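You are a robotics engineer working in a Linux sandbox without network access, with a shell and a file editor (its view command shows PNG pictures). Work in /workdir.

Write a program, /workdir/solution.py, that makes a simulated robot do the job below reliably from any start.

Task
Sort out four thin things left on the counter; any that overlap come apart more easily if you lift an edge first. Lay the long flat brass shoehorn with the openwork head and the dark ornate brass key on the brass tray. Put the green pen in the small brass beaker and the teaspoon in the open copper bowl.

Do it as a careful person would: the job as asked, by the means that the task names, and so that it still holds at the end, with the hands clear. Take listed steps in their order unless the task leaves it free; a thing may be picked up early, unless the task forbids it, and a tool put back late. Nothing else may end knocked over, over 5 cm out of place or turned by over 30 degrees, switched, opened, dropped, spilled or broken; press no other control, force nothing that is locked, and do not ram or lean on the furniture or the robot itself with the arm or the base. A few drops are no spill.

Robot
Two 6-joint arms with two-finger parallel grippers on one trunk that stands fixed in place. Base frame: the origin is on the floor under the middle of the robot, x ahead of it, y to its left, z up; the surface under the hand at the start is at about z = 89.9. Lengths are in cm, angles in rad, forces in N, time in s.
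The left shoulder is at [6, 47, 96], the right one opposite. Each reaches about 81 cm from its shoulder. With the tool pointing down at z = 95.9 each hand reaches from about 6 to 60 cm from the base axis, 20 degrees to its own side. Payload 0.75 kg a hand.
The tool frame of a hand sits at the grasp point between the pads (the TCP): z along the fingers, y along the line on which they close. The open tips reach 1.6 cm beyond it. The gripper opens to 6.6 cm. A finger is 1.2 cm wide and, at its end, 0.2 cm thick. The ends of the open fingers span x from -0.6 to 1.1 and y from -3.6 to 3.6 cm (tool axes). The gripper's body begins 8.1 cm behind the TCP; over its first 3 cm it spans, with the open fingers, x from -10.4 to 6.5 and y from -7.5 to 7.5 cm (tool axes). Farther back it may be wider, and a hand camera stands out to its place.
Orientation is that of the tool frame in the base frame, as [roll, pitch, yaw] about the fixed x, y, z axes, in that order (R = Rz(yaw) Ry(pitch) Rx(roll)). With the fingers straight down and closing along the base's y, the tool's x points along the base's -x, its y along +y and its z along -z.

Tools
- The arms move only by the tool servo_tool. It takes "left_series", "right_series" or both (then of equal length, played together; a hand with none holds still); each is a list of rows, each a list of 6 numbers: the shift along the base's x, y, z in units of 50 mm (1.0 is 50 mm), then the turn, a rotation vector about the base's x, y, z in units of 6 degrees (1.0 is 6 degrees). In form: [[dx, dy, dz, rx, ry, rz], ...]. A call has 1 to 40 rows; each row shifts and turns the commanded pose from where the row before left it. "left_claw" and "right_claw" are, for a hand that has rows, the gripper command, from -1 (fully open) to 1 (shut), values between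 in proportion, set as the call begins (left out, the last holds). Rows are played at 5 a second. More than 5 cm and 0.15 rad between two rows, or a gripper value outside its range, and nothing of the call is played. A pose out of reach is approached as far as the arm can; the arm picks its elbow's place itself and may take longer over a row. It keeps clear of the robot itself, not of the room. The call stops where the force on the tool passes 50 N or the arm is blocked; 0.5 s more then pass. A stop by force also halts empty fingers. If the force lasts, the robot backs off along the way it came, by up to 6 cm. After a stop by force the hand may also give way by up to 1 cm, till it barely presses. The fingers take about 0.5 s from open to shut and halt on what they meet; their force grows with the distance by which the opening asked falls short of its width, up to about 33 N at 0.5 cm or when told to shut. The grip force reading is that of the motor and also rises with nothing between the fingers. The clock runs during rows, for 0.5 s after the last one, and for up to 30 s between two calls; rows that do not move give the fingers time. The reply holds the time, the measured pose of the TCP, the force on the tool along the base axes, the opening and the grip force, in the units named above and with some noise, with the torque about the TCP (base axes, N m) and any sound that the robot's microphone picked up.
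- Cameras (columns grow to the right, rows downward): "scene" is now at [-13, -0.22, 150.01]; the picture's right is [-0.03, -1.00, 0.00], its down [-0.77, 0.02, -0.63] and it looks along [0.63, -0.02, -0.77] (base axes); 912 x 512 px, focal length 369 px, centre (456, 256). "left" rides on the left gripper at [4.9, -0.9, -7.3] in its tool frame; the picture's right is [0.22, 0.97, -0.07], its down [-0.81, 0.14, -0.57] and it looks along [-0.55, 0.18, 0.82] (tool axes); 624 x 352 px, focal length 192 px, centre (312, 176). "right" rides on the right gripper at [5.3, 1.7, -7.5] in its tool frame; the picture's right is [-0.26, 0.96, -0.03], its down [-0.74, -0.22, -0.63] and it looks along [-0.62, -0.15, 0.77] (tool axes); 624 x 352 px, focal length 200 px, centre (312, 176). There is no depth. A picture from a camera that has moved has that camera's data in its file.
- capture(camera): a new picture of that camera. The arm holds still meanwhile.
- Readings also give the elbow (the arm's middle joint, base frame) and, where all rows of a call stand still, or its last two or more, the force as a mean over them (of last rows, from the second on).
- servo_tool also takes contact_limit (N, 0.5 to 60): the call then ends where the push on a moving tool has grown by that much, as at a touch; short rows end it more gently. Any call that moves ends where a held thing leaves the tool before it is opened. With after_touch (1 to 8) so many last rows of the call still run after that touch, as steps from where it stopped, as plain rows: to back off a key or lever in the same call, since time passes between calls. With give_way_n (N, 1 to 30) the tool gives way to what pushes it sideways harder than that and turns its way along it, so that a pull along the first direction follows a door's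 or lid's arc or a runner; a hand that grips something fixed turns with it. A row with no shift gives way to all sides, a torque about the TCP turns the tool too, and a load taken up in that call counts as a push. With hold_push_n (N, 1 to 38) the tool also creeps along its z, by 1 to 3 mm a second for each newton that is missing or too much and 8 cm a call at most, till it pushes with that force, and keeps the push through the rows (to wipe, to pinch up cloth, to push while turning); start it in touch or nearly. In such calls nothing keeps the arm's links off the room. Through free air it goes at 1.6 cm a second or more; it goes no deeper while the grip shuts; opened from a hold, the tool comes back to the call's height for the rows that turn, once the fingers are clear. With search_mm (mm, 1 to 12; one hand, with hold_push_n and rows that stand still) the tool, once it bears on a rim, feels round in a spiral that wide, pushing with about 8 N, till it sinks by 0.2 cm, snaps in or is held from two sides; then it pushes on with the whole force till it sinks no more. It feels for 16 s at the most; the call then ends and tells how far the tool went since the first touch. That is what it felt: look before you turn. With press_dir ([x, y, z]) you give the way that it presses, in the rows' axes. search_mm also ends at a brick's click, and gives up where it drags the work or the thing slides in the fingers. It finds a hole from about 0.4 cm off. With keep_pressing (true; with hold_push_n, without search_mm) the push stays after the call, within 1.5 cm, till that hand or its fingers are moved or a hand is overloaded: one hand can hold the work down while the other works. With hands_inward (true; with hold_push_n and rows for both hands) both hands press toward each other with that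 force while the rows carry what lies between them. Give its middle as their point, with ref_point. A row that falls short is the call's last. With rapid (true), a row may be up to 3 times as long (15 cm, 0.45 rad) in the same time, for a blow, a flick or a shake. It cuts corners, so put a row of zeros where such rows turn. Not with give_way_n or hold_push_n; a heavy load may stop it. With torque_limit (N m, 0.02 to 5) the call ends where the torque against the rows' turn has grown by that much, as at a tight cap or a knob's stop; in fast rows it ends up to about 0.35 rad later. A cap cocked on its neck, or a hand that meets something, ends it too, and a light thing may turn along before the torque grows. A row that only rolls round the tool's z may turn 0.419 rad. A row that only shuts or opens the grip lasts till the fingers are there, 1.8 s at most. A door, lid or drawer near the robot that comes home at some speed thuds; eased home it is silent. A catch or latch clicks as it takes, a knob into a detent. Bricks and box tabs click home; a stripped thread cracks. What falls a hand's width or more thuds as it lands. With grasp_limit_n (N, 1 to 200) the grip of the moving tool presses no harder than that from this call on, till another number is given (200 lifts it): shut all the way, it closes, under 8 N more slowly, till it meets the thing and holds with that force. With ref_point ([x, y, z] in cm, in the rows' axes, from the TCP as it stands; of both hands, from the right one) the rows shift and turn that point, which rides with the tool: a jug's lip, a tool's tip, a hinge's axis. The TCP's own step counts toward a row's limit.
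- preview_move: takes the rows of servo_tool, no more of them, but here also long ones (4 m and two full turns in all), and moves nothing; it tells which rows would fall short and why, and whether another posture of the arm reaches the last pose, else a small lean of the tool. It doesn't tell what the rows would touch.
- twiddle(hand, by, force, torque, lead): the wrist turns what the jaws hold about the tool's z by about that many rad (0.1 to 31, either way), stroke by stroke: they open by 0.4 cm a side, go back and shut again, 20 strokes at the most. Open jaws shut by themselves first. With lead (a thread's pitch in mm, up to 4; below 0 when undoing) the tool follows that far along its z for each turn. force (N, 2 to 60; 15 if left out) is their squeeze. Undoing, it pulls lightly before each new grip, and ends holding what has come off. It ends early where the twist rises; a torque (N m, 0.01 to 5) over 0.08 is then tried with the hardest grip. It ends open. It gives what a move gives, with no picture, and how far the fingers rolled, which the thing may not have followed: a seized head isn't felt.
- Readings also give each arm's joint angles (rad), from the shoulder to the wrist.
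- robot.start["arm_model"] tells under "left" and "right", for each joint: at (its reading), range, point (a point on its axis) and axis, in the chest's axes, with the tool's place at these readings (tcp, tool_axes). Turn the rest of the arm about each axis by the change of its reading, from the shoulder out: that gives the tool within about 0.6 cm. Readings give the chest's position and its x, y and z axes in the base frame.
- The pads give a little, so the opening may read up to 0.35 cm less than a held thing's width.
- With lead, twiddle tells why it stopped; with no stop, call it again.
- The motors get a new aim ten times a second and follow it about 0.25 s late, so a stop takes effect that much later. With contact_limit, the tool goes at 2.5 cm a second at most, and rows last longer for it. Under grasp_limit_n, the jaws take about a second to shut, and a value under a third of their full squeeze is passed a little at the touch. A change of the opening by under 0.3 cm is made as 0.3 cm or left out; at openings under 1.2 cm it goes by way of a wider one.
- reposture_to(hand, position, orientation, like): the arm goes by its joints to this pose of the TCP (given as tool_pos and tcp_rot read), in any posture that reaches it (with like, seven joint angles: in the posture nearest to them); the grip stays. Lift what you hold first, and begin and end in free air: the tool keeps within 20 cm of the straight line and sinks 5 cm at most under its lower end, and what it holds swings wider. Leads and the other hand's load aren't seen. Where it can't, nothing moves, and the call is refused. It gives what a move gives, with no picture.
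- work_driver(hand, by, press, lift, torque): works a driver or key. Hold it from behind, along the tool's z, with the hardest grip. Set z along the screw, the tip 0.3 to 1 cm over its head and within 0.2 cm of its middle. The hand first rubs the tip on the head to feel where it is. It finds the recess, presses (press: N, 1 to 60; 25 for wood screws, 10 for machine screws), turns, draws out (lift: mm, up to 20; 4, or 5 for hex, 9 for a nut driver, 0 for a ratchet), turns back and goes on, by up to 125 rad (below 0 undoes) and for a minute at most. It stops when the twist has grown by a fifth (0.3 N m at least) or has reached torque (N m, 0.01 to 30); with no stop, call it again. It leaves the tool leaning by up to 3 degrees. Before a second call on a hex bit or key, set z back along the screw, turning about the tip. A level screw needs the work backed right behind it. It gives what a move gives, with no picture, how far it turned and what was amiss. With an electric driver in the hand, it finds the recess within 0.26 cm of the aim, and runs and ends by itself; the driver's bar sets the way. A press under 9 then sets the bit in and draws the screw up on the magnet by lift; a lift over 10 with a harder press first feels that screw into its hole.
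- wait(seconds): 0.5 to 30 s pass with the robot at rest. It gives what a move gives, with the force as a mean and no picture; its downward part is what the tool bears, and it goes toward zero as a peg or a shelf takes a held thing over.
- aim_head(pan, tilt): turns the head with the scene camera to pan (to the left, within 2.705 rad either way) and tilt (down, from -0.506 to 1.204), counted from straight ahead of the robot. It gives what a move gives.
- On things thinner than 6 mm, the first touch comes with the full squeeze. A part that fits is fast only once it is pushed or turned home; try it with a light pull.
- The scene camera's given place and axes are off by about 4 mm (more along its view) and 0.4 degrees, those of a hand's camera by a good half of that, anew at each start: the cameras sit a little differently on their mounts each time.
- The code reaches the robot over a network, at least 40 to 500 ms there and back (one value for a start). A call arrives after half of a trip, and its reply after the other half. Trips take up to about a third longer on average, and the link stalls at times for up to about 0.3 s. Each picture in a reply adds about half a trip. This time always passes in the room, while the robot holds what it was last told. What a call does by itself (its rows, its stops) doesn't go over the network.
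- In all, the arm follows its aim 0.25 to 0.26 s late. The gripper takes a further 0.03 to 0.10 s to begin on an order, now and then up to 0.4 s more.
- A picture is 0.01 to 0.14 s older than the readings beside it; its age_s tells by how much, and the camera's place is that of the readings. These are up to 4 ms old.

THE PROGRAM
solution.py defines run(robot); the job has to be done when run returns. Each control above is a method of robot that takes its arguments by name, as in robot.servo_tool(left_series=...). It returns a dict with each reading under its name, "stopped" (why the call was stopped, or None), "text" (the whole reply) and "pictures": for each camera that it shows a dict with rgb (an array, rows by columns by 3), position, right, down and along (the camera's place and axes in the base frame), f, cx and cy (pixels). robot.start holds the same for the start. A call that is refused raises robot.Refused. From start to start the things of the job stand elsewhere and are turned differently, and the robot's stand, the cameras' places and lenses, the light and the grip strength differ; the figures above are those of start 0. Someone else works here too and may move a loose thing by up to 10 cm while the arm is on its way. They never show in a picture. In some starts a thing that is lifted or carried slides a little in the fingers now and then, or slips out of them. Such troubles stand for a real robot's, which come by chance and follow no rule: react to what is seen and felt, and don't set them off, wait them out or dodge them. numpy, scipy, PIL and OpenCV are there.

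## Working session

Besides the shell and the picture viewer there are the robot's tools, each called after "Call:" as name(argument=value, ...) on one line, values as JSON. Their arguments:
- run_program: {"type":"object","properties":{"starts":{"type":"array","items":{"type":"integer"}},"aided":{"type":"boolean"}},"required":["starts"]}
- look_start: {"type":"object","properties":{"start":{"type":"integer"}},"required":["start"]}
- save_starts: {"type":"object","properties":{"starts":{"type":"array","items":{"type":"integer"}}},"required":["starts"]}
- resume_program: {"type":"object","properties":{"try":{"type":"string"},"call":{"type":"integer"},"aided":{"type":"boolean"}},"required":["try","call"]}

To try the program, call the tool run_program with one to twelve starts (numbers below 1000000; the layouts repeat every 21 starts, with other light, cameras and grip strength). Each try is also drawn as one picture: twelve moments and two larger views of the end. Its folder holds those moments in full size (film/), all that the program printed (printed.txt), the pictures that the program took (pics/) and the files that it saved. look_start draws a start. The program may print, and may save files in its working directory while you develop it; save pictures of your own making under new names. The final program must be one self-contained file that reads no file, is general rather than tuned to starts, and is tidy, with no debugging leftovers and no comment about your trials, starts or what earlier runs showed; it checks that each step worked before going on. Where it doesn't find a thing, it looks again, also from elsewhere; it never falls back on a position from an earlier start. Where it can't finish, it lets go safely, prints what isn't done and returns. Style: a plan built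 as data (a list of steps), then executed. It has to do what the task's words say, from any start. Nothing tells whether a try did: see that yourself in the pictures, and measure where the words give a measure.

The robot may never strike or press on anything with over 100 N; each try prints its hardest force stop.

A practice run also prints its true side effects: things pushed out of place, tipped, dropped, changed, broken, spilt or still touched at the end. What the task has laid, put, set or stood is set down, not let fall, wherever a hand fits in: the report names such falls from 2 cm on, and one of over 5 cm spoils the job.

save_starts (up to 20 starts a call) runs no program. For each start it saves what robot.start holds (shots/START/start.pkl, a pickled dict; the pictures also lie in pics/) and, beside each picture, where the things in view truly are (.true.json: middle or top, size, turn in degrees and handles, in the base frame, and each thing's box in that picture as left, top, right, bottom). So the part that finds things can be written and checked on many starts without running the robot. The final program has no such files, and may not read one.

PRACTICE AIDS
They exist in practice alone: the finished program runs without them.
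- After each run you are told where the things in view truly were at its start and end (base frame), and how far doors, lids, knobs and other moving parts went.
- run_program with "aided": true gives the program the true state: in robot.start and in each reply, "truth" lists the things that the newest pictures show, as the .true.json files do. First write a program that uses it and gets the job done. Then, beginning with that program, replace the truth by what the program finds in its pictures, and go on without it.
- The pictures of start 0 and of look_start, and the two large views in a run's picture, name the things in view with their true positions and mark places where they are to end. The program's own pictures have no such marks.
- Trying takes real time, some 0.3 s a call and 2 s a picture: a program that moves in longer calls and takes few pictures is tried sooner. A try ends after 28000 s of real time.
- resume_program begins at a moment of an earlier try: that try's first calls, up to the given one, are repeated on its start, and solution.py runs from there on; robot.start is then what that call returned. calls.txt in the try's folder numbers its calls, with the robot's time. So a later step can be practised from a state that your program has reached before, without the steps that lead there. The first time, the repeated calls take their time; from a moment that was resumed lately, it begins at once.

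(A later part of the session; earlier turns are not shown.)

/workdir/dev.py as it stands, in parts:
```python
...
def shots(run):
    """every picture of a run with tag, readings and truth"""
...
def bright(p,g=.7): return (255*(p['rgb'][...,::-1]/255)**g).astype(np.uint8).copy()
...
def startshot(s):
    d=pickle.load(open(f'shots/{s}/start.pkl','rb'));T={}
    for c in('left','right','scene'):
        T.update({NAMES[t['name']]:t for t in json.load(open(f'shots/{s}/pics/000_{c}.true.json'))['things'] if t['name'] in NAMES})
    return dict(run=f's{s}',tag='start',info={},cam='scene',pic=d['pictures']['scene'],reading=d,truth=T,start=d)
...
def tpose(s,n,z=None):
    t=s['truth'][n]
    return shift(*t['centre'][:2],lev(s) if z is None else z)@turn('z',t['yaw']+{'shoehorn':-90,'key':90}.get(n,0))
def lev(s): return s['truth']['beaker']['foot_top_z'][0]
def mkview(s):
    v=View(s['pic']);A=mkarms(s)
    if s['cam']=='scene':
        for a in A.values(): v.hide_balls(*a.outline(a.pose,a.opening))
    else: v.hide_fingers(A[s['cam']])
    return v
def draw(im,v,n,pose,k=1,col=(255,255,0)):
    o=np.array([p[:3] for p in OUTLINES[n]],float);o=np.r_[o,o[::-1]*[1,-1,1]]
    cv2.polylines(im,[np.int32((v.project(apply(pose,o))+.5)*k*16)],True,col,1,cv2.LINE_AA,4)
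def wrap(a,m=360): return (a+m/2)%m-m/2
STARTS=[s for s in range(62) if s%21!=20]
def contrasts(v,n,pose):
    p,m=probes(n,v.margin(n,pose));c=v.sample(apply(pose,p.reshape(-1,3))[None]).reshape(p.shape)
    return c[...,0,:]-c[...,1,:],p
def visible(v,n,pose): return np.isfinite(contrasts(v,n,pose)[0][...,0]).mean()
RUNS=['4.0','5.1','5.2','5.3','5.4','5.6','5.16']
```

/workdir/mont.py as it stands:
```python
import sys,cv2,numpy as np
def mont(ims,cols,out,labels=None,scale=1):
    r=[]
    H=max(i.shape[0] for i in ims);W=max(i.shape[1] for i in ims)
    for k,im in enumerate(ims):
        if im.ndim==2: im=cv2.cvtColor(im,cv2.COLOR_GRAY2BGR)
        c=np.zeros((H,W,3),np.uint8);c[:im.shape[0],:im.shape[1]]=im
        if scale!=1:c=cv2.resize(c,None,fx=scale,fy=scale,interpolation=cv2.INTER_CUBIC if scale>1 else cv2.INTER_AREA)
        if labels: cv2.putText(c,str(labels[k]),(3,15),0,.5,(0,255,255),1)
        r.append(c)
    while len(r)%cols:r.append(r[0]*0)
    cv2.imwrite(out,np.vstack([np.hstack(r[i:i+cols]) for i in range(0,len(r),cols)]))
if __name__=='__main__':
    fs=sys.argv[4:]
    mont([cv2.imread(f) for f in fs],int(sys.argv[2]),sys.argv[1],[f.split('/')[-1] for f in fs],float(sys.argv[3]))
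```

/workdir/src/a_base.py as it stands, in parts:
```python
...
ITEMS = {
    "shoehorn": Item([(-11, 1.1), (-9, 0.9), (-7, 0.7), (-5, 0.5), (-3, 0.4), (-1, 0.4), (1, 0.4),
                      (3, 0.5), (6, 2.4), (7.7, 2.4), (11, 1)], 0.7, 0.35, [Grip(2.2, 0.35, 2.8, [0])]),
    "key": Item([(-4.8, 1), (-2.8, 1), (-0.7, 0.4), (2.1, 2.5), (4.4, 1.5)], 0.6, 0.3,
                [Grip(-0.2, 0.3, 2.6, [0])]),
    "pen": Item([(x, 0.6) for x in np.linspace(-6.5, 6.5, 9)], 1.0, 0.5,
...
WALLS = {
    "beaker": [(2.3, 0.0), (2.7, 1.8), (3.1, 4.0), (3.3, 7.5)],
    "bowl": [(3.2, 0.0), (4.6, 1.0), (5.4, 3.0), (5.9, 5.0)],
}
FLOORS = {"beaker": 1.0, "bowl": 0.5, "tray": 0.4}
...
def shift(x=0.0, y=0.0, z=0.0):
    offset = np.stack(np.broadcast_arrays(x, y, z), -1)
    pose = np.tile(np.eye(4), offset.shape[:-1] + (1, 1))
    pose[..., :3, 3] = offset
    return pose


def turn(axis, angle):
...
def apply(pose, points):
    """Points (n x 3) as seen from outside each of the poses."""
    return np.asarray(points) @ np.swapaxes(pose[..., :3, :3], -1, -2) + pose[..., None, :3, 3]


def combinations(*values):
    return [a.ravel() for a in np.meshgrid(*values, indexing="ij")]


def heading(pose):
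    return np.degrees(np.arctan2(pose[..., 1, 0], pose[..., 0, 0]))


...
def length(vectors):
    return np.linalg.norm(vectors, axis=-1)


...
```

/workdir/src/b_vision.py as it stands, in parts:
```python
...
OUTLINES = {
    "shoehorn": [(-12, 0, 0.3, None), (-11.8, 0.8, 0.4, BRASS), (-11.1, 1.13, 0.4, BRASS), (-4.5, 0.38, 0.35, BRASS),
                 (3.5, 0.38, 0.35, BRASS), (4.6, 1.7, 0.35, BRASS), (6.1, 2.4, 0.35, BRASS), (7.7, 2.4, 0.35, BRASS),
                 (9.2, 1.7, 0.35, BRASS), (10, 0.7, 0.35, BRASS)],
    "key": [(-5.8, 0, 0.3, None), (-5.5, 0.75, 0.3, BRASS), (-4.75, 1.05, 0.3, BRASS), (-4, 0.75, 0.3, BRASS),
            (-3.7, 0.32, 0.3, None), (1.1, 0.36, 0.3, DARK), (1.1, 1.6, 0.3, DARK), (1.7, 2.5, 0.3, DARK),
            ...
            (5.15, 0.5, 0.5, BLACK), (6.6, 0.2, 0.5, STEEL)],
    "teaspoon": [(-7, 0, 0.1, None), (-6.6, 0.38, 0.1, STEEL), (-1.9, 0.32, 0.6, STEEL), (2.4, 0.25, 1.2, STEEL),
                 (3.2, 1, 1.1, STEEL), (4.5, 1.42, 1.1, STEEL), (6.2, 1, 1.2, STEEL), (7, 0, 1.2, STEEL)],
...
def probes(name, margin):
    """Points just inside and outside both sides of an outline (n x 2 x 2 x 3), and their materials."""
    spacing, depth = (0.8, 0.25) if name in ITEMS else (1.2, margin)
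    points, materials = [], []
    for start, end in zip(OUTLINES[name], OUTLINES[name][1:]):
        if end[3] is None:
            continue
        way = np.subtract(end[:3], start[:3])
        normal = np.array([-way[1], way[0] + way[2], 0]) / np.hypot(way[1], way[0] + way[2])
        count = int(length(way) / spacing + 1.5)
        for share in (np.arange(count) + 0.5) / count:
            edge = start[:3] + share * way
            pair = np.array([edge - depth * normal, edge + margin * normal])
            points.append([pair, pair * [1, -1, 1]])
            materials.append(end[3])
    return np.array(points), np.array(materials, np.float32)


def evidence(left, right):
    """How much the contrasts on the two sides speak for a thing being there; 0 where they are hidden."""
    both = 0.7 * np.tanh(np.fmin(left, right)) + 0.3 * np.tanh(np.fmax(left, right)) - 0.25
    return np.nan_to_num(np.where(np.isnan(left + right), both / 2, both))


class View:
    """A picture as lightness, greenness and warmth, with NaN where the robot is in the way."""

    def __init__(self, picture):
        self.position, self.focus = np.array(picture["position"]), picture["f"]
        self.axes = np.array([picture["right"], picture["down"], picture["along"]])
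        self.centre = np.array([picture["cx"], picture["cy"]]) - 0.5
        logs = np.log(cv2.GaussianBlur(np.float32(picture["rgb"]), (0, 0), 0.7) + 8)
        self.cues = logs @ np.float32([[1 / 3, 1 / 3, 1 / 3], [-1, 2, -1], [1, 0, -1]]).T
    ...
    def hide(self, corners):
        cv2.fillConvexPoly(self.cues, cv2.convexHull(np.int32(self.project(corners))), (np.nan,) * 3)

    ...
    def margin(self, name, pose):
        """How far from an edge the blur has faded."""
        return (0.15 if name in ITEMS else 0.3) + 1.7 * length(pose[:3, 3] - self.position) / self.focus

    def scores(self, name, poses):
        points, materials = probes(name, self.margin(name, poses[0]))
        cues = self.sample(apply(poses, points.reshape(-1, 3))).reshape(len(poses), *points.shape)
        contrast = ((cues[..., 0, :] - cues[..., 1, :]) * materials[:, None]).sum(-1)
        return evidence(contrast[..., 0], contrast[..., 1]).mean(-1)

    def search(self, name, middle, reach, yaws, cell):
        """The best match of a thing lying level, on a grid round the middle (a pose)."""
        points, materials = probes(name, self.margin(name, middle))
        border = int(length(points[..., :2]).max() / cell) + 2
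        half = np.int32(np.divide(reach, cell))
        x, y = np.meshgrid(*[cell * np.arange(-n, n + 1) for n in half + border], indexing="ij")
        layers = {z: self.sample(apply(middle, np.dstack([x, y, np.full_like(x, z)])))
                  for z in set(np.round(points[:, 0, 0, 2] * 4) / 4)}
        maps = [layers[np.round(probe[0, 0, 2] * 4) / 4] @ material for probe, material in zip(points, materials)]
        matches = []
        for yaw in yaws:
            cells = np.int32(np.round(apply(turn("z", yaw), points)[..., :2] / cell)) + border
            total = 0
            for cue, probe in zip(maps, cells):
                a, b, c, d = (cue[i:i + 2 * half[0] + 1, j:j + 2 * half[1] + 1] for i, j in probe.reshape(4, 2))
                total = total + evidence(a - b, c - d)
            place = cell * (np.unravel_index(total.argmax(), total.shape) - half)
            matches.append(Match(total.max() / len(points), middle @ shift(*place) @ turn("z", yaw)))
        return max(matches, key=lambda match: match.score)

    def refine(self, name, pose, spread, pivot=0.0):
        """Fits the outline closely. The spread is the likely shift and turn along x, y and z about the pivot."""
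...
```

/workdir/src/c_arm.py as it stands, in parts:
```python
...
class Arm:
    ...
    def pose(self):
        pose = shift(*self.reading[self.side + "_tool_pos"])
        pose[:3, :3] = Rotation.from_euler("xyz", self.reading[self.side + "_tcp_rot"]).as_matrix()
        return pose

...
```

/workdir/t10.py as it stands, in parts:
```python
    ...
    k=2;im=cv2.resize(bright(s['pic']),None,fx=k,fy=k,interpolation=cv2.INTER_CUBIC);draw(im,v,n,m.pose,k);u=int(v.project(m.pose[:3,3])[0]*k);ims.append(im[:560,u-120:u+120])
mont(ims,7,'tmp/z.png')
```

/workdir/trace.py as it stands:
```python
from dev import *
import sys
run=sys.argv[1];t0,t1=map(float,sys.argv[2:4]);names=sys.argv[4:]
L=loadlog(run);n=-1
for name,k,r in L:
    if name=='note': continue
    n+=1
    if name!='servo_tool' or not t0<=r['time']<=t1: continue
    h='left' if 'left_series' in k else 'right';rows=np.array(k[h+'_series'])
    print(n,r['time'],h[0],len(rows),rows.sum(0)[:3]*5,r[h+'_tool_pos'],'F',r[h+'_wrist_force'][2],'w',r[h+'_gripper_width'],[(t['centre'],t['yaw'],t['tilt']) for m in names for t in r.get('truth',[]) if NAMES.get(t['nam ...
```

```bash
cd /workdir && cat >> src/b_vision.py <<'EOF'

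    def find(self, name, level):
        """The best match anywhere on the counter."""
        middle, reach = shift(46 if name in ITEMS else 54, 0, level), (23, 46)
        if name in WALLS:
            rough = self.search(name, middle, reach, [-15, 0, 15, 30], 0.4)
        else:
            rough = self.search(name, middle, reach, np.arange(0, 360, 4), 0.3 if name in ITEMS else 0.5)
        return self.refine(name, rough.pose, (0.3, 0.3, 0, 0, 0, 3))

    def find_near(self, name, pose):
        rough = self.search(name, pose, (3, 3), np.arange(-15, 16, 3), 0.25)
        return self.refine(name, rough.pose, (0.3, 0.3, 0, 0, 0, 3))

    def find_in(self, name, vessel, vessel_pose):
        """The best match of an item that stands on a vessel's floor and leans on its rim."""
        radius, height = WALLS[vessel][-1]
        ends = [0, 180] if vessel == "beaker" else [180]
        foot, aside, yaw, lean, end = combinations(np.arange(-4.5, 2, 0.5), np.arange(-2, 2.1, 0.4),
                                                   np.arange(0, 360, 5), [0, 25], ends)
        tilt = np.degrees(np.arctan2(height - FLOORS[vessel], radius - 0.5 - foot)) + lean
        poses = (vessel_pose @ turn("z", yaw) @ shift(foot, aside, FLOORS[vessel]) @ turn("y", -tilt)
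                 @ shift(7) @ turn("z", end))[foot > 0.8 - radius]
        camera = apply(np.linalg.inv(poses), [self.position])[:, 0]
        poses = poses @ turn("x", np.degrees(np.arctan2(-camera[:, 1], camera[:, 2]))) @ shift(z=-ITEMS[name].height)
        scores = np.concatenate([self.scores(name, batch) for batch in np.array_split(poses, 20)])
        return self.refine(name, poses[scores.argmax()], (0.5, 0.3, 0, 0, 0, 3))

    def hide_thing(self, name, pose):
        """Keeps a thing that has been found from being taken for another; of the tray, only its rim."""
        half = np.array([point[:3] for point in OUTLINES[name]], float)
        for stretch in np.stack([half[:-1], half[1:]], 1):
            if name == "tray":
                band = np.r_[stretch * [0.97, 0.95, 1], stretch * [1.03, 1.05, 1]]
                parts = [band, band * [1, -1, 1]]
            else:
                parts = [np.r_[stretch, stretch * [1, -1, 1]]]
            for part in parts:
                self.hide(apply(pose, part))
EOF
cat > t6.py <<'EOF'
from dev import *
import sys,time
from multiprocessing import Pool
cv2.setNumThreads(1)
def go(key):
    s=startshot(key) if isinstance(key,int) else [s for s in shots(key[0]) if s['tag']=='survey'][key[1]]
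    res={};v=mkview(s);P={}
    for n in ['beaker','bowl','tray','in',*ITEMS]:
        if n=='in':
            for it,ve in(('pen','beaker'),('teaspoon','bowl')):
                m=v.find_in(it,ve,P[ve]);res[it+' in']=[s['truth'][it]['centre'][2]-lev(s)>2,m.score,length(m.pose[:3,3]-s['truth'][it]['centre'])]
                if res[it+' in'][0]: v.hide_thing(it,m.pose)
            for ve in P: v.hide_thing(ve,P[ve])
            continue
        t=tpose(s,n);vis=visible(mkview(s),n,t if n not in WALLS else shift(*t[:3,3]))
        m=v.find(n,lev(s));d=m.pose[:2,3]-t[:2,3];dy=wrap(heading(m.pose)-heading(t),180 if n=='tray' else 360) if n not in WALLS else 0
        keep=v.cues.copy();P[n]=m.pose
        if length(d)<3: v.hide_thing(n,m.pose);f2=v.find(n,lev(s))
        else: f2=m
        if n not in ITEMS: v.cues=keep
        res[n]=[vis,m.score,*d,dy,f2.score,*f2.pose[:2,3],s['truth'][n]['centre'][2]-lev(s),s['truth'][n]['centre'][0]]
    return res
keys=STARTS[:40:2]+[(r,k) for r in RUNS for k in(0,1,2,-2,-1)]
R=Pool(2).map(go,keys);pickle.dump((keys,R),open('tmp/t6.pkl','wb'))
for n in OUTLINES:
    a=np.array([r[n] for r in R]);use=(a[:,0]>.75)&((a[:,8]<2)|(n not in ITEMS));ok=(length(a[:,2:4])<2.2)&(abs(a[:,4])<8)
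    g=a[use&ok];print(n,use.sum(),'true',np.percentile(g[:,1],[0,10,50]),'err',g[:,2:5].mean(0),g[:,2:5].std(0),'false',np.percentile(g[:,5],[50,90,100]),'min gap %.2f'%(g[:,1]-g[:,5]).min(),'at',g[np.argsort(-g[:,5])[:3],6:8].round().tolist())
    for i in np.flatnonzero(use&~ok): print('    bad',keys[i],a[i])
for n in('pen in','teaspoon in'):
    a=np.array([r[n] for r in R]);print(n,a[a[:,0]>0,1:].T,'empty',np.percentile(a[a[:,0]==0,1],[50,90,100]))
EOF
time python3 t6.py
```

```text
shoehorn 55 true [0.36 0.49 0.63] err [ 0.13 -0.19  1.  ] [0.72 0.42 0.62] false [0.33 0.44 0.48] min gap 0.02 at [[27.0, -28.0], [27.0, -36.0], [26.0, 7.0]]
    bad 0 [  1.     0.44 -18.98 -23.37  13.68   0.44  27.42 -35.77   0.3   46.4 ]
    bad ('4.0', 1) [  1.     0.5  -35.24  -6.98  39.16   0.5   27.46 -35.78   0.8   62.7 ]
    bad ('4.0', 2) [  1.     0.43 -35.11  -7.63  38.95   0.43  27.39 -36.33   0.8   62.5 ]
    bad ('4.0', -2) [  1.     0.43 -34.94  -6.32  38.77   0.43  27.56 -35.02   0.8   62.5 ]
    bad ('4.0', -1) [  1.     0.44 -33.41   8.68  39.08   0.44  29.09 -20.02   0.8   62.5 ]
    bad ('5.1', 0) [  1.     0.39 -16.01  -5.72  13.93   0.39  32.19 -16.82   0.2   48.2 ]
    bad ('5.1', 1) [  1.     0.39 -34.12   6.45  38.39   0.39  32.28 -17.65   0.8   66.4 ]
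    bad ('5.1', 2) [  1.     0.35 -34.47   9.5   38.45   0.35  31.93 -14.6    0.8   66.4 ]
    bad ('5.1', -1) [  1.     0.36 -34.11   6.53  38.18   0.36  32.29 -17.57   0.8   66.4 ]
    bad ('5.2', 1) [  1.     0.33   8.45  42.81 171.68   0.33  68.95  30.01   0.8   60.5 ]
    bad ('5.2', 2) [  1.     0.3    8.92  43.96 158.45   0.3   68.22  30.66   0.8   59.3 ]
    bad ('5.2', -2) [  1.     0.31   9.41  43.5  168.25   0.31  68.71  30.2    0.8   59.3 ]
    bad ('5.2', -1) [  1.     0.29   9.49  43.04 172.05   0.29  68.89  29.74   0.8   59.4 ]
    bad ('5.3', 0) [  1.     0.42 -17.82 -25.36  12.8    0.42  24.38 -29.36   0.3   42.2 ]
    bad ('5.3', 1) [  1.     0.4  -34.24  10.71  36.16   0.4   24.96  -6.79   0.8   59.2 ]
    bad ('5.3', 2) [  1.     0.44 -34.85 -11.81  36.49   0.44  24.35 -29.31   0.8   59.2 ]
    bad ('5.3', -2) [  1.     0.4  -34.06  10.45  36.07   0.4   24.94  -7.15   0.8   59.  ]
    bad ('5.3', -1) [  1.     0.41 -34.03  10.65  36.15   0.41  24.97  -6.95   0.8   59.  ]
    bad ('5.6', -2) [   1.      0.26    2.07    5.44 -175.56    0.26   63.77  -11.86    0.8    61.7 ]
    bad ('5.6', -1) [   1.      0.26    6.59    4.25 -144.3     0.26   68.29  -13.05    0.8    61.7 ]
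    bad ('5.16', 2) [  1.     0.32 -34.5   -8.35  32.45   0.32  27.3  -27.15   0.9   61.8 ]
    bad ('5.16', -2) [  1.     0.33 -34.51  -8.49  32.58   0.33  27.29 -27.29   0.9   61.8 ]
    bad ('5.16', -1) [  1.     0.35 -34.4   -7.52  32.68   0.35  27.4  -26.32   0.9   61.8 ]
key 55 true [0.32 0.47 0.55] err [-0.2  -0.07  1.29] [0.61 0.43 1.2 ] false [0.21 0.27 0.3 ] min gap 0.04 at [[41.0, 8.0], [67.0, 19.0], [44.0, 4.0]]
    bad ('5.4', -2) [  1.     0.38   0.59  -0.   178.16   0.21  65.85 -10.84   0.6   57.9 ]
    bad ('5.4', -1) [  1.     0.41   0.59   0.02 178.68   0.24  55.37 -27.25   0.6   57.9 ]
pen 41 true [0.47 0.51 0.6 ] err [-0.1  -0.07 -0.02] [0.52 0.38 0.7 ] false [0.12 0.16 0.17] min gap 0.34 at [[32.0, 20.0], [32.0, 20.0], [53.0, -13.0]]
teaspoon 48 true [0.33 0.39 0.53] err [-0.25 -0.07  2.27] [0.56 0.4  1.41] false [0.25 0.36 0.49] min gap 0.09 at [[66.0, -16.0], [67.0, -21.0], [67.0, -20.0]]
    bad ('5.2', 2) [  1.     0.49  14.28 -19.34 -18.63   0.49  63.88 -17.74   0.7   49.6 ]
    bad ('5.2', -2) [  1.     0.52  14.34 -19.12 -17.64   0.52  63.94 -17.52   0.7   49.6 ]
tray 43 true [0.3  0.48 0.66] err [-0.29  0.    0.28] [0.83 0.53 1.12] false [0.21 0.3  0.39] min gap 0.18 at [[64.0, -28.0], [58.0, -14.0], [58.0, -14.0]]
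beaker 42 true [0.6  0.62 0.67] err [-0.1  -0.23  0.  ] [0.76 0.33 0.  ] false [0.18 0.25 0.26] min gap 0.39 at [[57.0, 0.0], [60.0, -6.0], [57.0, 0.0]]
bowl 47 true [0.4  0.51 0.59] err [-0.36 -0.05  0.  ] [0.68 0.33 0.  ] false [0.11 0.18 0.25] min gap 0.27 at [[73.0, 6.0], [70.0, 26.0], [67.0, 14.0]]
pen in [[0.48 0.52 0.42 0.44 0.31 0.3  0.52 0.53 0.36 0.36 0.34 0.35 0.31 0.3 ]
 [2.17 2.17 2.46 2.46 2.45 2.13 1.36 1.36 1.49 1.45 2.7  2.73 0.92 0.85]] empty [0.07 0.11 0.19]
teaspoon in [[0.48 0.53 0.58 0.64 0.37 0.37 0.64]
 [2.65 1.61 7.3  8.21 2.9  1.48 5.4 ]] empty [0.48 0.59 0.65]
real	2m24.376s
user	4m44.623s
sys	0m1.028s
```

```bash
cd /workdir && cat > t11.py <<'EOF'
from dev import *
import warnings;warnings.simplefilter('ignore')
ims=[];ls=[]
def parts(v,n,p):
    c,P=contrasts(v,n,p);_,m=probes(n,v.margin(n,p));q=(c*m[:,None]).sum(-1);e=evidence(q[:,0],q[:,1]);return np.array([x.mean() for x in np.array_split(e,6)])
for r in['4.0','5.1','5.2','5.6']:
    s=[s for s in shots(r) if s['tag']=='survey'][-1];v=mkview(s);k=3;im=cv2.resize(bright(s['pic']),None,fx=k,fy=k,interpolation=cv2.INTER_CUBIC)
    P={n:v.find(n,lev(s)).pose for n in('beaker','bowl','tray')}
    m=v.find_in('teaspoon','bowl',P['bowl']);draw(im,v,'teaspoon',m.pose,k)
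    for n in P: v.hide_thing(n,P[n])
    m=v.find('shoehorn',lev(s));draw(im,v,'shoehorn',m.pose,k);t=v.find_near('shoehorn',tpose(s,'shoehorn'))
    print(r,'%.2f'%m.score,parts(v,'shoehorn',m.pose),'%.2f'%t.score,parts(v,'shoehorn',t.pose),parts(mkview(s),'shoehorn',t.pose))
    ims.append(im[140*k:330*k,330*k:650*k]);ls.append(r)
mont(ims,2,'tmp/z.png',ls)
EOF
python3 t11.py
```

```text
4.0 0.44 [0.51 0.68 0.63 0.02 0.33 0.32] 0.37 [-0.02 -0.09  0.69  0.55  0.37  0.11] [-0.02 -0.09  0.69  0.55  0.37  0.11]
5.1 0.36 [ 0.55  0.59  0.59  0.1   0.34 -0.15] 0.35 [-0.16  0.57  0.43  0.56  0.39  0.25] [-0.16  0.57  0.43  0.56  0.39  0.25]
5.2 0.29 [0.   0.   0.02 0.39 0.75 0.74] 0.35 [-0.35  0.14  0.43  0.61  0.13 -0.36] [-0.35  0.14  0.43  0.61  0.13 -0.36]
5.6 0.26 [ 0.18  0.28  0.37  0.37 -0.02 -0.03] 0.29 [ 0.22  0.55  0.6   0.6  -0.23 -0.37] [ 0.22  0.55  0.6   0.6  -0.23 -0.37]
```

View /workdir/tmp/z.png

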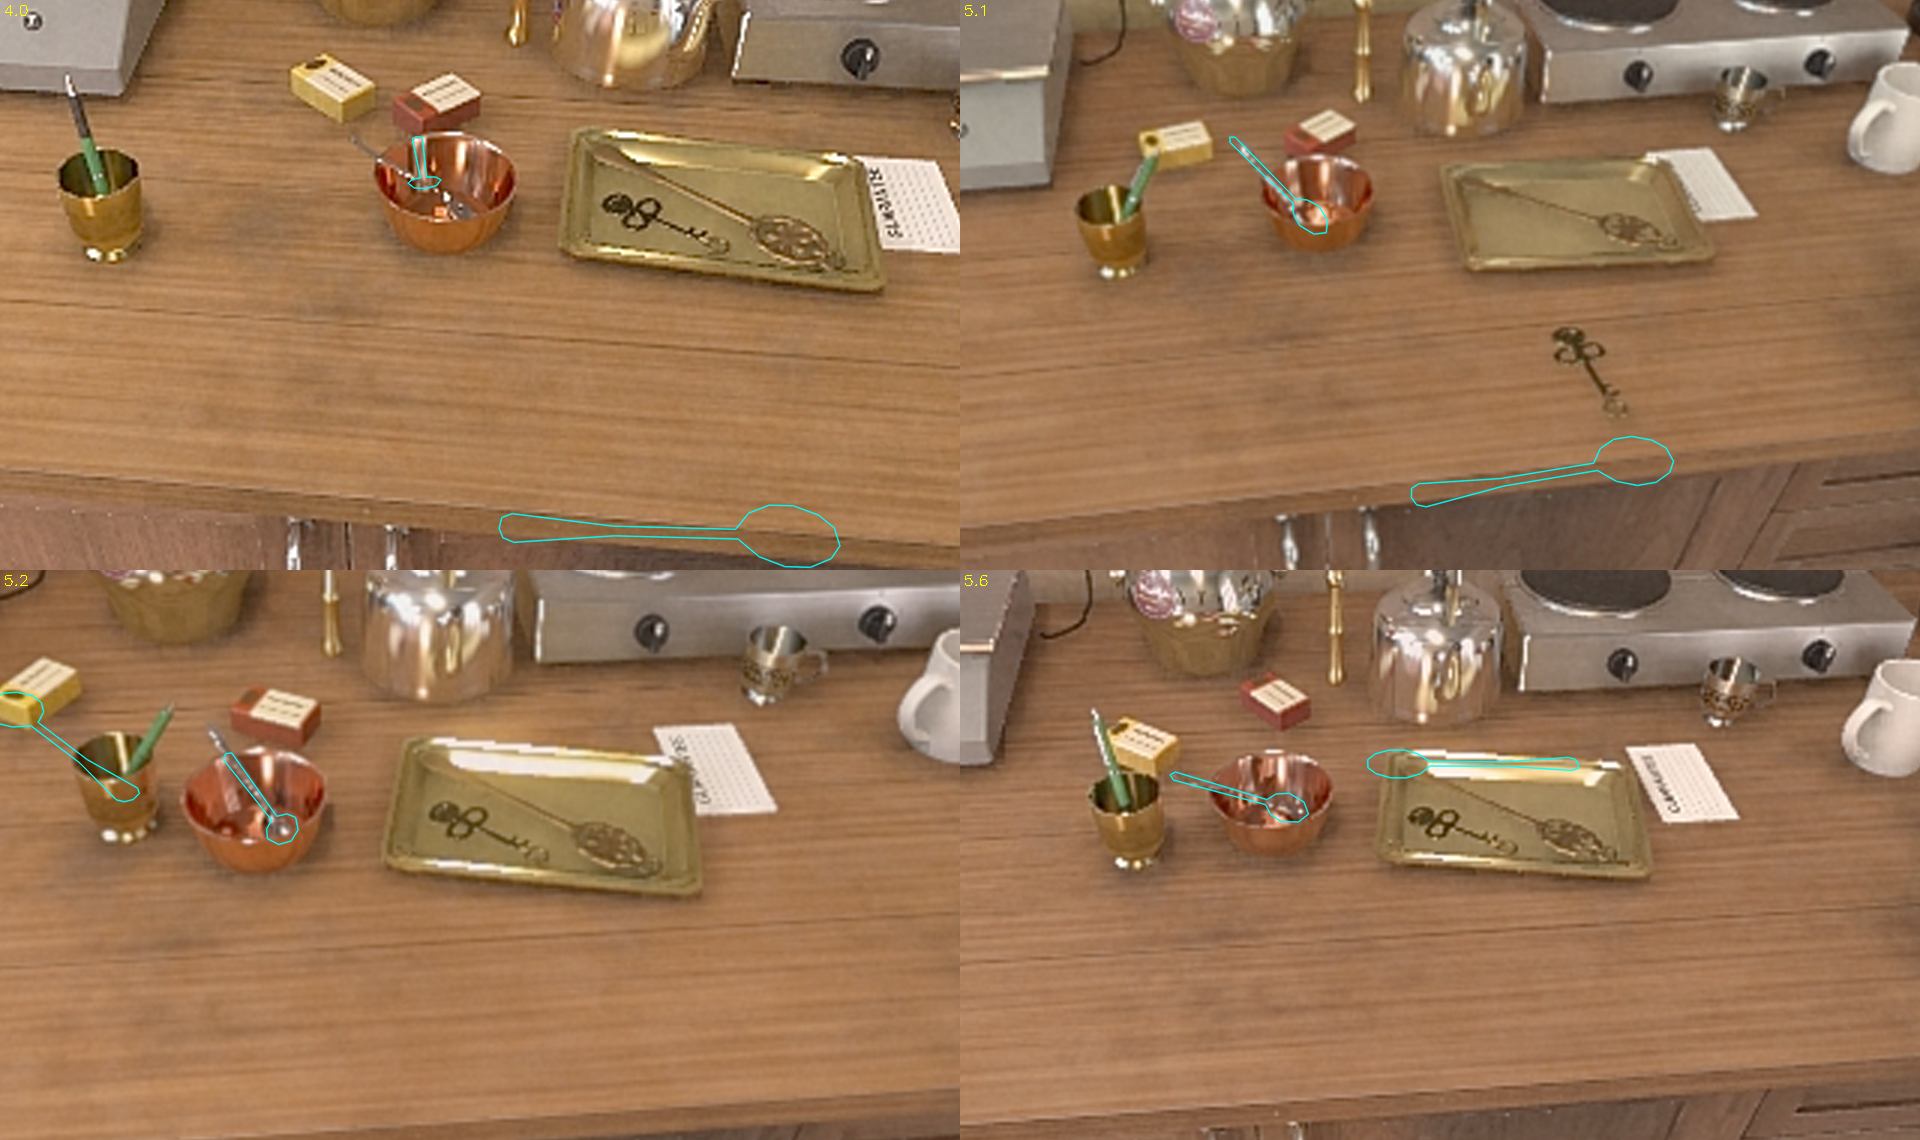

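```bash
cd /workdir && python3 - <<'EOF'
p='src/b_vision.py';s=open(p).read()
old=s[s.index("def evidence"):s.index("class View")]
new='''def evidence(inside_left, outside_left, inside_right, outside_right):
    """Contrast on both sides speaks for a thing, unlike surroundings against it; 0 where it is hidden."""
    left, right = inside_left - outside_left, inside_right - outside_right
    both = 0.7 * np.tanh(np.fmin(left, right)) + 0.3 * np.tanh(np.fmax(left, right)) - 0.25
    unlike = np.clip(0.4 * (np.abs(outside_left - outside_right) - 1.2), 0, 0.6)
    return np.nan_to_num(np.where(np.isnan(left + right), both / 2, np.minimum(both, np.maximum(both - unlike, 0))))


'''
s=s.replace(old,new)
s=s.replace('''        contrast = ((cues[..., 0, :] - cues[..., 1, :]) * materials[:, None]).sum(-1)
        return evidence(contrast[..., 0], contrast[..., 1]).mean(-1)
''','''        return evidence(*np.einsum("nmkc,mc->knm", cues, materials)).mean(-1)
''').replace(".reshape(len(poses), *points.shape)",".reshape(len(poses), -1, 4, 3)")
s=s.replace('''                a, b, c, d = (cue[i:i + 2 * half[0] + 1, j:j + 2 * half[1] + 1] for i, j in probe.reshape(4, 2))
                total = total + evidence(a - b, c - d)
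''','''                total += evidence(*[cue[i:i + 2 * half[0] + 1, j:j + 2 * half[1] + 1] for i, j in probe])
''')
s=s.replace("(n x 2 x 2 x 3)","(n x 4 x 3)").replace("points.append([pair, pair * [1, -1, 1]])","points.append([*pair, *(pair * [1, -1, 1])])").replace("points[:, 0, 0, 2]","points[:, 0, 2]").replace("probe[0, 0, 2]","probe[0, 2]")
s=s.replace("stretch * [0.97, 0.95, 1], stretch * [1.03, 1.05, 1]","stretch * [0.85, 0.75, 1], stretch * [1.02, 1.03, 1]")
open(p,'w').write(s)
s=open('dev.py').read()
s=s.replace("return c[...,0,:]-c[...,1,:],p","c=c.reshape(-1,2,2,3);return c[...,0,:]-c[...,1,:],p.reshape(-1,2,2,3)")
open('dev.py','w').write(s)
EOF
time python3 t6.py; python3 t9.py | grep -v '^  x'
```

```text
shoehorn 55 true [0.29 0.34 0.58] err [ 0.14 -0.23  0.67] [0.73 0.42 1.03] false [0.28 0.34 0.36] min gap 0.02 at [[25.0, -10.0], [29.0, -20.0], [27.0, -11.0]]
    bad ('4.0', 1) [  1.     0.27 -32.7   19.09  38.43   0.27  30.    -9.71   0.8   62.7 ]
    bad ('4.0', -2) [   1.      0.27   -8.57    0.53 -147.72    0.27   53.93  -28.17    0.8    62.5 ]
    bad ('4.0', -1) [  1.     0.34 -33.08  12.98  37.37   0.34  29.42 -15.72   0.8   62.5 ]
    bad ('5.2', 1) [  1.     0.22 -33.78   6.43  47.84   0.22  26.72  -6.37   0.8   60.5 ]
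    bad ('5.2', 2) [  1.     0.23 -32.77   7.61  43.81   0.23  26.53  -5.69   0.8   59.3 ]
    bad ('5.2', -2) [   1.      0.22  -34.98   34.07 -140.49    0.22   24.32   20.77    0.8    59.3 ]
    bad ('5.2', -1) [  1.     0.28 -32.76   6.96  44.34   0.28  26.64  -6.34   0.8   59.4 ]
    bad ('5.3', 1) [  1.     0.31 -34.25  10.43  36.26   0.31  24.95  -7.07   0.8   59.2 ]
    bad ('5.3', 2) [  1.     0.32 -34.26  10.26  36.19   0.32  24.94  -7.24   0.8   59.2 ]
    bad ('5.3', -2) [  1.     0.3  -34.06  10.43  36.24   0.3   24.94  -7.17   0.8   59.  ]
    bad ('5.3', -1) [  1.     0.3  -34.06  10.5   36.23   0.3   24.94  -7.1    0.8   59.  ]
    bad ('5.16', -1) [  1.     0.27 -32.26  12.96  32.3    0.27  29.54  -5.84   0.9   61.8 ]
key 55 true [0.21 0.47 0.55] err [-0.18 -0.06  1.46] [0.59 0.42 1.24] false [0.18 0.23 0.3 ] min gap 0.04 at [[41.0, 8.0], [45.0, 4.0], [56.0, -26.0]]
    bad ('5.4', -2) [  1.     0.4    0.5   -0.01 178.73   0.16  53.23 -23.63   0.6   57.9 ]
    bad ('5.4', -1) [  1.     0.41   0.56   0.05 179.36   0.17  53.24 -23.64   0.6   57.9 ]
pen 41 true [0.47 0.51 0.6 ] err [-0.1  -0.07 -0.02] [0.52 0.38 0.7 ] false [0.12 0.16 0.17] min gap 0.34 at [[32.0, 20.0], [33.0, 3.0], [32.0, 20.0]]
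teaspoon 48 true [0.38 0.4  0.54] err [-0.26 -0.1   2.45] [0.56 0.4  1.16] false [0.23 0.32 0.36] min gap 0.12 at [[66.0, -12.0], [64.0, -16.0], [23.0, -1.0]]
tray 43 true [0.3  0.45 0.64] err [-0.17 -0.01  0.48] [0.84 0.48 1.59] false [0.11 0.17 0.21] min gap 0.18 at [[61.0, -30.0], [61.0, -30.0], [61.0, -30.0]]
beaker 42 true [0.58 0.61 0.66] err [-0.17 -0.27  0.  ] [0.71 0.29 0.  ] false [0.17 0.23 0.25] min gap 0.35 at [[62.0, 0.0], [57.0, 0.0], [61.0, -6.0]]
bowl 47 true [0.4  0.51 0.57] err [-0.34 -0.15  0.  ] [0.69 0.37 0.  ] false [0.12 0.17 0.24] min gap 0.27 at [[73.0, 6.0], [70.0, 26.0], [70.0, 26.0]]
pen in [[0.47 0.48 0.33 0.29 0.32 0.34 0.49 0.51 0.35 0.35 0.34 0.35 0.31 0.31]
 [2.   2.01 2.3  2.66 2.06 2.05 1.14 1.35 1.52 1.47 2.71 2.73 0.93 0.86]] empty [0.05 0.1  0.19]
teaspoon in [[0.43 0.47 0.57 0.43 0.35 0.33 0.6 ]
 [2.67 1.55 6.13 5.98 2.86 1.45 5.35]] empty [0.4  0.55 0.65]
shoehorn look mean [ 0.48  0.54  0.15  0.17 -0.01 -0.35  0.54  0.95] sd [0.07 0.08 0.33 0.18 0.01 1.98 1.   0.1 ] min [0.38 0.44]
shoehorn hover mean [ 0.37  0.45  0.16  0.28 -0.04 -0.33  0.29  0.77] sd [0.07 0.06 0.27 0.2  0.02 1.64 1.26 0.11] min [0.28 0.38]
key look mean [ 0.48  0.61 -0.34 -0.3   0.   -0.62 -1.26  1.  ] sd [0.09 0.07 0.43 0.53 0.01 1.84 1.25 0.  ] min [0.35 0.45]
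key hover mean [ 0.36  0.44 -0.44 -0.38 -0.01 -0.35  0.62  0.8 ] sd [0.04 0.05 0.4  0.49 0.03 1.72 0.84 0.06] min [0.3  0.37]
pen look mean [ 0.61  0.63 -0.04 -0.22 -0.    0.9   0.33  0.92] sd [0.09 0.09 0.92 0.42 0.01 2.28 1.01 0.13] min [0.45 0.47]
pen hover mean [ 0.6   0.63 -0.1  -0.06  0.    1.04 -0.34  0.92] sd [0.08 0.08 0.73 0.42 0.02 2.3  2.02 0.12] min [0.45 0.48]
teaspoon look mean [ 0.5   0.54  0.07 -0.19 -0.02  1.91 -0.48  0.89] sd [0.13 0.12 0.6  0.33 0.01 3.17 2.1  0.15] min [0.25 0.33]
teaspoon hover mean [ 0.42  0.48  0.01 -0.05 -0.03  0.96 -0.5   0.8 ] sd [0.13 0.12 0.47 0.37 0.04 2.73 1.57 0.2 ] min [0.23 0.25]
real	3m3.473s
user	6m0.331s
sys	0m1.134s
```

```bash
cd /workdir && python3 - <<'EOF'
p='src/b_vision.py';s=open(p).read()
old=s[s.index("def evidence"):s.index("class View")]
new='''def evidence(inside_left, outside_left, inside_right, outside_right):
    """How much the contrasts on the two sides speak for a thing being there; 0 where they are hidden."""
    left, right = inside_left - outside_left, inside_right - outside_right
    both = 0.7 * np.tanh(np.fmin(left, right)) + 0.3 * np.tanh(np.fmax(left, right)) - 0.25
    return np.nan_to_num(np.where(np.isnan(left + right), both / 2, both))


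'''
s=s.replace(old,new);open(p,'w').write(s)
EOF
cat > t11.py <<'EOF'
from dev import *
import warnings;warnings.simplefilter('ignore')
S=[[s for s in shots(r) if s['tag']=='survey'][1] for r in RUNS]
O=OUTLINES['shoehorn']
for mat in [(-.7,9,9),(-3,0,8),(-3,-4,8),(-3,-8,8),(-5,-4,8),(-1.5,-6,10),(-5,0,4)]:
    OUTLINES['shoehorn']=[(x,y,z,m and mat) for x,y,z,m in O];out=[]
    for s,r in zip(S,RUNS):
        v=mkview(s);t=v.find('tray',lev(s)).pose if 't' not in s else s['t'];s['t']=t;v.hide_thing('tray',t)
        f=lambda v:v.refine('shoehorn',v.search('shoehorn',t@shift(z=.5),(5,4),np.arange(0,360,3),.25).pose,(.3,.3,0,0,0,3))
        m=f(v);d=m.pose-tpose(s,'shoehorn')
        if 's0' not in s: s['s0']=[q for q in shots(r) if q['tag']=='survey'][0]
        v=mkview(s['s0']);v.hide_thing('tray',t)
        out.append([m.score,f(v).score,length(d[:2,3]),length(d[:2,0])])
    print(mat);print(np.array(out).T)
# counter edge
OUTLINES['edge']=[(0,0,0,None),(0,45,0,(3,0,0))]
ims=[]
for k in STARTS[:20]:
    s=startshot(k);v=mkview(s);m=v.search('edge',shift(26,0,lev(s)),(12,0),np.arange(-20,21,.5),.3);im=bright(s['pic']);draw(im,v,'edge',m.pose);ims.append(im[200:330,250:700]);print('%.2f %.0f'%(m.score,m.pose[0,3]),end='; ')
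mont(ims,4,'tmp/z.png')
EOF
python3 t11.py
```

```text
(-0.7, 9, 9)
[[ 0.4   0.39  0.26  0.35  0.61  0.49  0.36]
 [ 0.03  0.03  0.11 -0.01 -0.03  0.16 -0.02]
 [ 0.76  0.25  4.31  1.35  0.7   2.11  0.61]
 [ 0.    0.01  1.9   0.07  0.04  0.02  0.  ]]
(-3, 0, 8)
[[ 0.53  0.45  0.39  0.42  0.58  0.49  0.43]
 [-0.03 -0.    0.02  0.01  0.    0.11 -0.05]
 [ 0.76  0.25  1.28  0.84  0.66  2.05  0.68]
 [ 0.    0.01  0.03  0.03  0.03  0.03  0.  ]]
(-3, -4, 8)
[[ 0.54  0.45  0.36  0.41  0.56  0.49  0.43]
 [-0.04 -0.01  0.03 -0.02 -0.    0.08 -0.02]
 [ 0.75  0.24  1.31  0.84  0.64  2.05  0.68]
 [ 0.    0.01  0.01  0.03  0.03  0.03  0.  ]]
(-3, -8, 8)
[[ 0.54  0.44  0.38  0.39  0.53  0.48  0.43]
 [-0.02 -0.02  0.01 -0.01 -0.    0.01 -0.01]
 [ 0.74  0.24  1.34  0.84  0.64  2.05  0.68]
 [ 0.    0.01  0.01  0.03  0.03  0.02  0.  ]]
(-5, -4, 8)
[[ 0.57  0.5   0.39  0.46  0.59  0.53  0.48]
 [-0.01  0.02  0.06  0.03  0.04  0.1   0.01]
 [ 0.76  0.26  1.22  0.83  0.66  2.02  0.64]
 [ 0.    0.01  0.01  0.03  0.02  0.03  0.  ]]
(-1.5, -6, 10)
[[ 0.54  0.43  0.42  0.34  0.56  0.49  0.39]
 [-0.05 -0.03  0.02 -0.03 -0.04  0.09 -0.07]
 [ 0.73  0.24  1.39  1.26  0.64  2.06  0.68]
 [ 0.    0.01  0.03  0.05  0.03  0.02  0.  ]]
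(-5, 0, 4)
[[ 0.53  0.44  0.35  0.29  0.55  0.48  0.45]
 [-0.    0.01  0.01  0.04  0.04  0.08 -0.01]
 [ 0.77  0.25  1.23  4.4   0.67  2.02  0.68]
 [ 0.    0.01  0.03  2.    0.02  0.03  0.  ]]
0.36 15; 0.37 15; 0.37 28; 0.47 14; 0.45 15; 0.39 15; 0.42 28; 0.38 14; 0.36 30; 0.32 29; 0.43 23; 0.38 29; 0.41 15; 0.43 15; 0.43 15; 0.43 23; 0.37 15; 0.45 26; 0.43 28; 0.34 33; 
```

View /workdir/tmp/z.png

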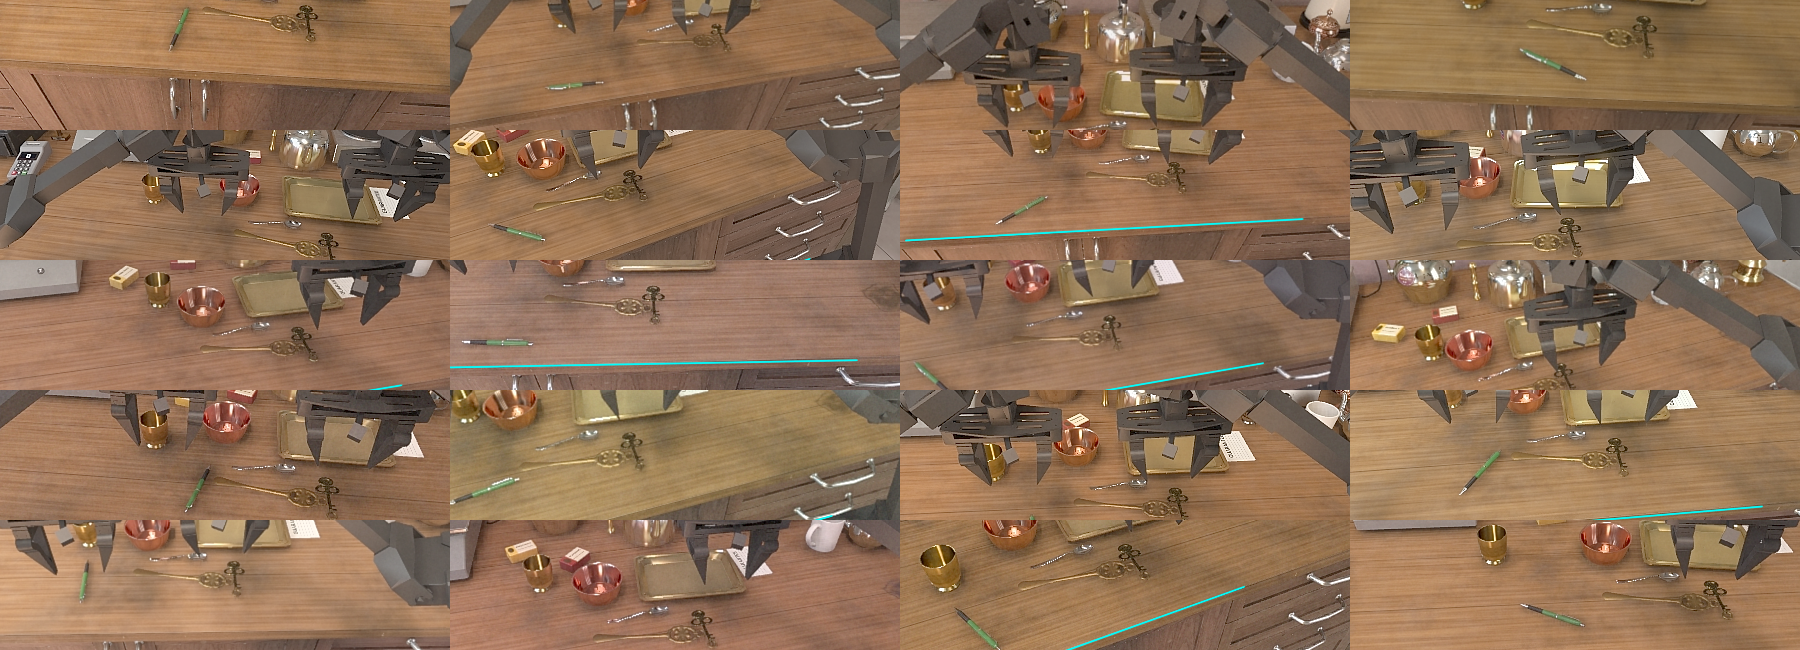

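```bash
cd /workdir && python3 trace.py 5.1 31 47 tray | cut -c1-150; python3 trace.py 5.1 60 74 key | cut -c1-150; grep -h "down" runs/005*/printed.txt | cut -c1-60,100-170 | head -30
```

```text
20 31.7 r 2 [0.43 0.31 0.32] [66.34, -27.39, 94.97] F -6.9 w 0.72 [([67.7, -24.6, 90.2], -85.0, 0)]
23 33.1 r 3 [-0.01  0.24 -1.75] [66.42, -27.14, 93.47] F 5.0 w 0.72 [([67.7, -24.6, 90.2], -85.0, 0)]
24 34.1 r 2 [-0.09 -0.01 -0.7 ] [66.44, -27.12, 92.8] F 5.6 w 0.72 [([67.7, -24.6, 90.2], -86.0, 0)]
25 35.1 r 2 [-0.11 -0.03 -0.31] [66.26, -27.16, 91.88] F 6.3 w 0.7 [([67.1, -24.5, 90.2], -87.0, 0)]
26 36.1 r 2 [ 0.07  0.01 -0.43] [66.36, -27.14, 91.91] F 4.6 w 0.7 [([67.1, -24.5, 90.2], -87.0, 0)]
27 37.1 r 2 [-0.03 -0.01 -0.34] [66.44, -27.04, 91.84] F 7.6 w 0.72 [([67.2, -24.5, 90.2], -87.0, 0)]
28 38.1 r 2 [-0.11 -0.11 -0.3 ] [66.47, -27.03, 91.81] F 12.4 w 0.72 [([67.2, -24.5, 90.2], -87.0, 0)]
29 39.1 r 2 [-0.14 -0.12 -0.3 ] [66.34, -27.06, 91.73] F 12.1 w 0.72 [([67.1, -24.5, 90.2], -87.0, 0)]
30 40.1 r 2 [-0.01 -0.09 -0.3 ] [66.34, -27.06, 91.73] F 12.1 w 0.72 [([67.1, -24.5, 90.2], -87.0, 0)]
32 41.6 r 4 [0. 0. 0.] [66.42, -27.19, 91.79] F 13.6 w 1.87 [([66.8, -24.3, 90.2], -87.0, 0)]
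33 43.2 r 5 [-0.37 -0.35  2.99] [65.44, -27.48, 91.79] F -5.4 w 1.9 [([66.0, -24.6, 90.2], -87.0, 0)]
34 44.6 r 4 [ 0.61 -0.06  2.36] [66.14, -27.63, 96.11] F -6.4 w 1.92 [([66.0, -24.6, 90.2], -87.0, 0)]
35 46.5 r 7 [-1.14 -1.55  5.51] [65.32, -29.1, 98.81] F -8.1 w 1.92 [([66.0, -24.6, 90.2], -87.0, 0)]
43 60.4 r 3 [ 0.55  0.77 -1.56] [48.84, -23.8, 92.58] F 0.4 w 2.58 [([49.2, -23.6, 89.7], -80.0, 89)]
44 61.4 r 2 [-0.08  0.03 -0.4 ] [49.09, -23.64, 92.59] F 5.4 w 2.58 [([49.2, -23.6, 89.7], -80.0, 89)]
45 62.4 r 2 [-0.33 -0.04 -0.4 ] [48.74, -23.6, 92.14] F 5.2 w 2.58 [([49.2, -23.6, 89.7], -80.0, 89)]
46 63.4 r 2 [ 0.02 -0.08 -0.3 ] [48.75, -23.61, 92.08] F 7.3 w 2.58 [([49.2, -23.6, 89.7], -80.0, 89)]
47 64.4 r 2 [ 0.01 -0.07 -0.3 ] [48.74, -23.59, 91.87] F 6.5 w 2.58 [([49.2, -23.6, 89.7], -80.0, 89)]
48 65.4 r 2 [ 0.02 -0.09 -0.3 ] [48.65, -23.72, 91.57] F 6.9 w 2.58 [([49.2, -23.6, 89.7], -80.0, 89)]
49 66.3 r 2 [ 0.11  0.04 -0.3 ] [48.81, -23.72, 91.34] F 6.4 w 2.58 [([49.2, -23.6, 89.7], -80.0, 89)]
50 67.3 r 2 [-0.05  0.04 -0.3 ] [48.84, -23.69, 91.07] F 7.1 w 2.58 [([49.2, -23.5, 89.7], -81.0, 89)]
51 68.3 r 2 [-0.08  0.01 -0.3 ] [48.89, -23.66, 91.06] F 10.7 w 2.54 [([49.2, -23.4, 89.7], -81.0, 89)]
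52 69.3 r 2 [-0.13 -0.02 -0.3 ] [48.91, -23.67, 91.02] F 16.3 w 2.53 [([49.2, -23.4, 89.7], -81.0, 89)]
53 70.9 r 4 [0. 0. 0.] [48.83, -23.34, 91.04] F 10.3 w 0.7 [([49.1, -22.2, 89.7], -86.0, 89)]
55 73.1 r 6 [-0.07 -0.34  4.46] [48.15, -24.16, 92.69] F -1.2 w 0.0 [([48.3, -24.1, 89.7], -81.0, 89)] stopped in row 6 (right hand): the held thing l
  down 1 dz 0.26 t 40.1 w 0.72 sag -0.9 in tool [ 1.77 -0.411.8] | [-0.6  0.1] 0
  down 0 dz 0.13 t 200.6 w 0.88 sag -0.7 in tool [-2.62  0.114.6] | [0. 0.] 0
  down 0 dz 0.12 t 244.7 w 0.18 sag 2.5 in tool [0.07 2.38 02] | [0. 0.] 0
  down 1 dz 0.38 t 40.2 w 0.72 sag -0.9 in tool [-1.17  0.298] | [0. 0.] 0
  down 1 dz -0.04 t 88.6 w 0.77 sag -1.2 in tool [0.01 0.38  | [-0.2  0. ] 0
  down 0 dz 0.05 t 129.5 w 1.08 sag 1.5 in tool [-2.27 -0.644.8] | [-0.1  0. ] 0
  down 0 dz -0.00 t 176.5 w 0.19 sag -0.1 in tool [0.06 1.043.2] | [ 0.1 -0.1] 0
  down 1 dz 0.22 t 41.1 w 0.77 sag -0.6 in tool [-1.39 -0.064] | [-0.3 -0.1] 0
  down 1 dz 0.07 t 86.8 w 0.7 sag -0.9 in tool [ 0.65 -0.02 | [-0.3  0. ] 0
  down 1 dz 0.26 t 133.4 w 1.05 sag -0.7 in tool [-2.95  0.54. ] | [0. 0.] 0
  down 0 dz 0.01 t 183.3 w 0.1 sag 0.8 in tool [-0.13 -0.49 3.2] | [0. 0.] 0
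  down 1 dz 0.06 t 43.7 w 0.7 sag -0.8 in tool [-1.57 -0.05 .1] | [0.  0.1] 0
  down 1 dz -0.22 t 103.2 w 0.7 sag -0.7 in tool [0.24 0.09  | [0.  0.1] 0
  down 0 dz 0.09 t 150.7 w 1.04 sag -0.1 in tool [ 2.33 -0.7 15.7] | [0. 0.] 0
  down 0 dz -0.22 t 196.4 w 0.44 sag 0.1 in tool [-0.   -0.1 12.3] | [0. 0.] 0
  down 1 dz 0.37 t 37.5 w 0.73 sag -0.8 in tool [-1.61  0.142.1] | [0. 0.] 0
  down 1 dz 1.86 t 101.9 w 0.2 sag -2.1 in tool [0.08 0.08 1.1] | [0. 0.] 0
  down 0 dz -0.24 t 142.7 w 0.86 sag -0.0 in tool [-1.32  0.2 16.3] | [0. 0.] 0
  down 0 dz 0.12 t 223.4 w 0.18 sag 1.4 in tool [-0.51 -1.7515.1] | [0. 0.] 0
  down 1 dz 0.19 t 40.5 w 0.74 sag -0.8 in tool [-1.34  0.2 1.7] | [0. 0.] 0
  down 1 dz -0.00 t 126.8 w 0.76 sag -0.9 in tool [0.16 0.31] | [-0.2  0. ] 0
  down 0 dz 0.10 t 169.2 w 1.1 sag -0.4 in tool [2.9  0.71 25] | [0. 0.] 0
  down 0 dz 0.10 t 217.4 w 0.62 sag -0.2 in tool [2.12 0.66 2] | [0. 0.] 0
```

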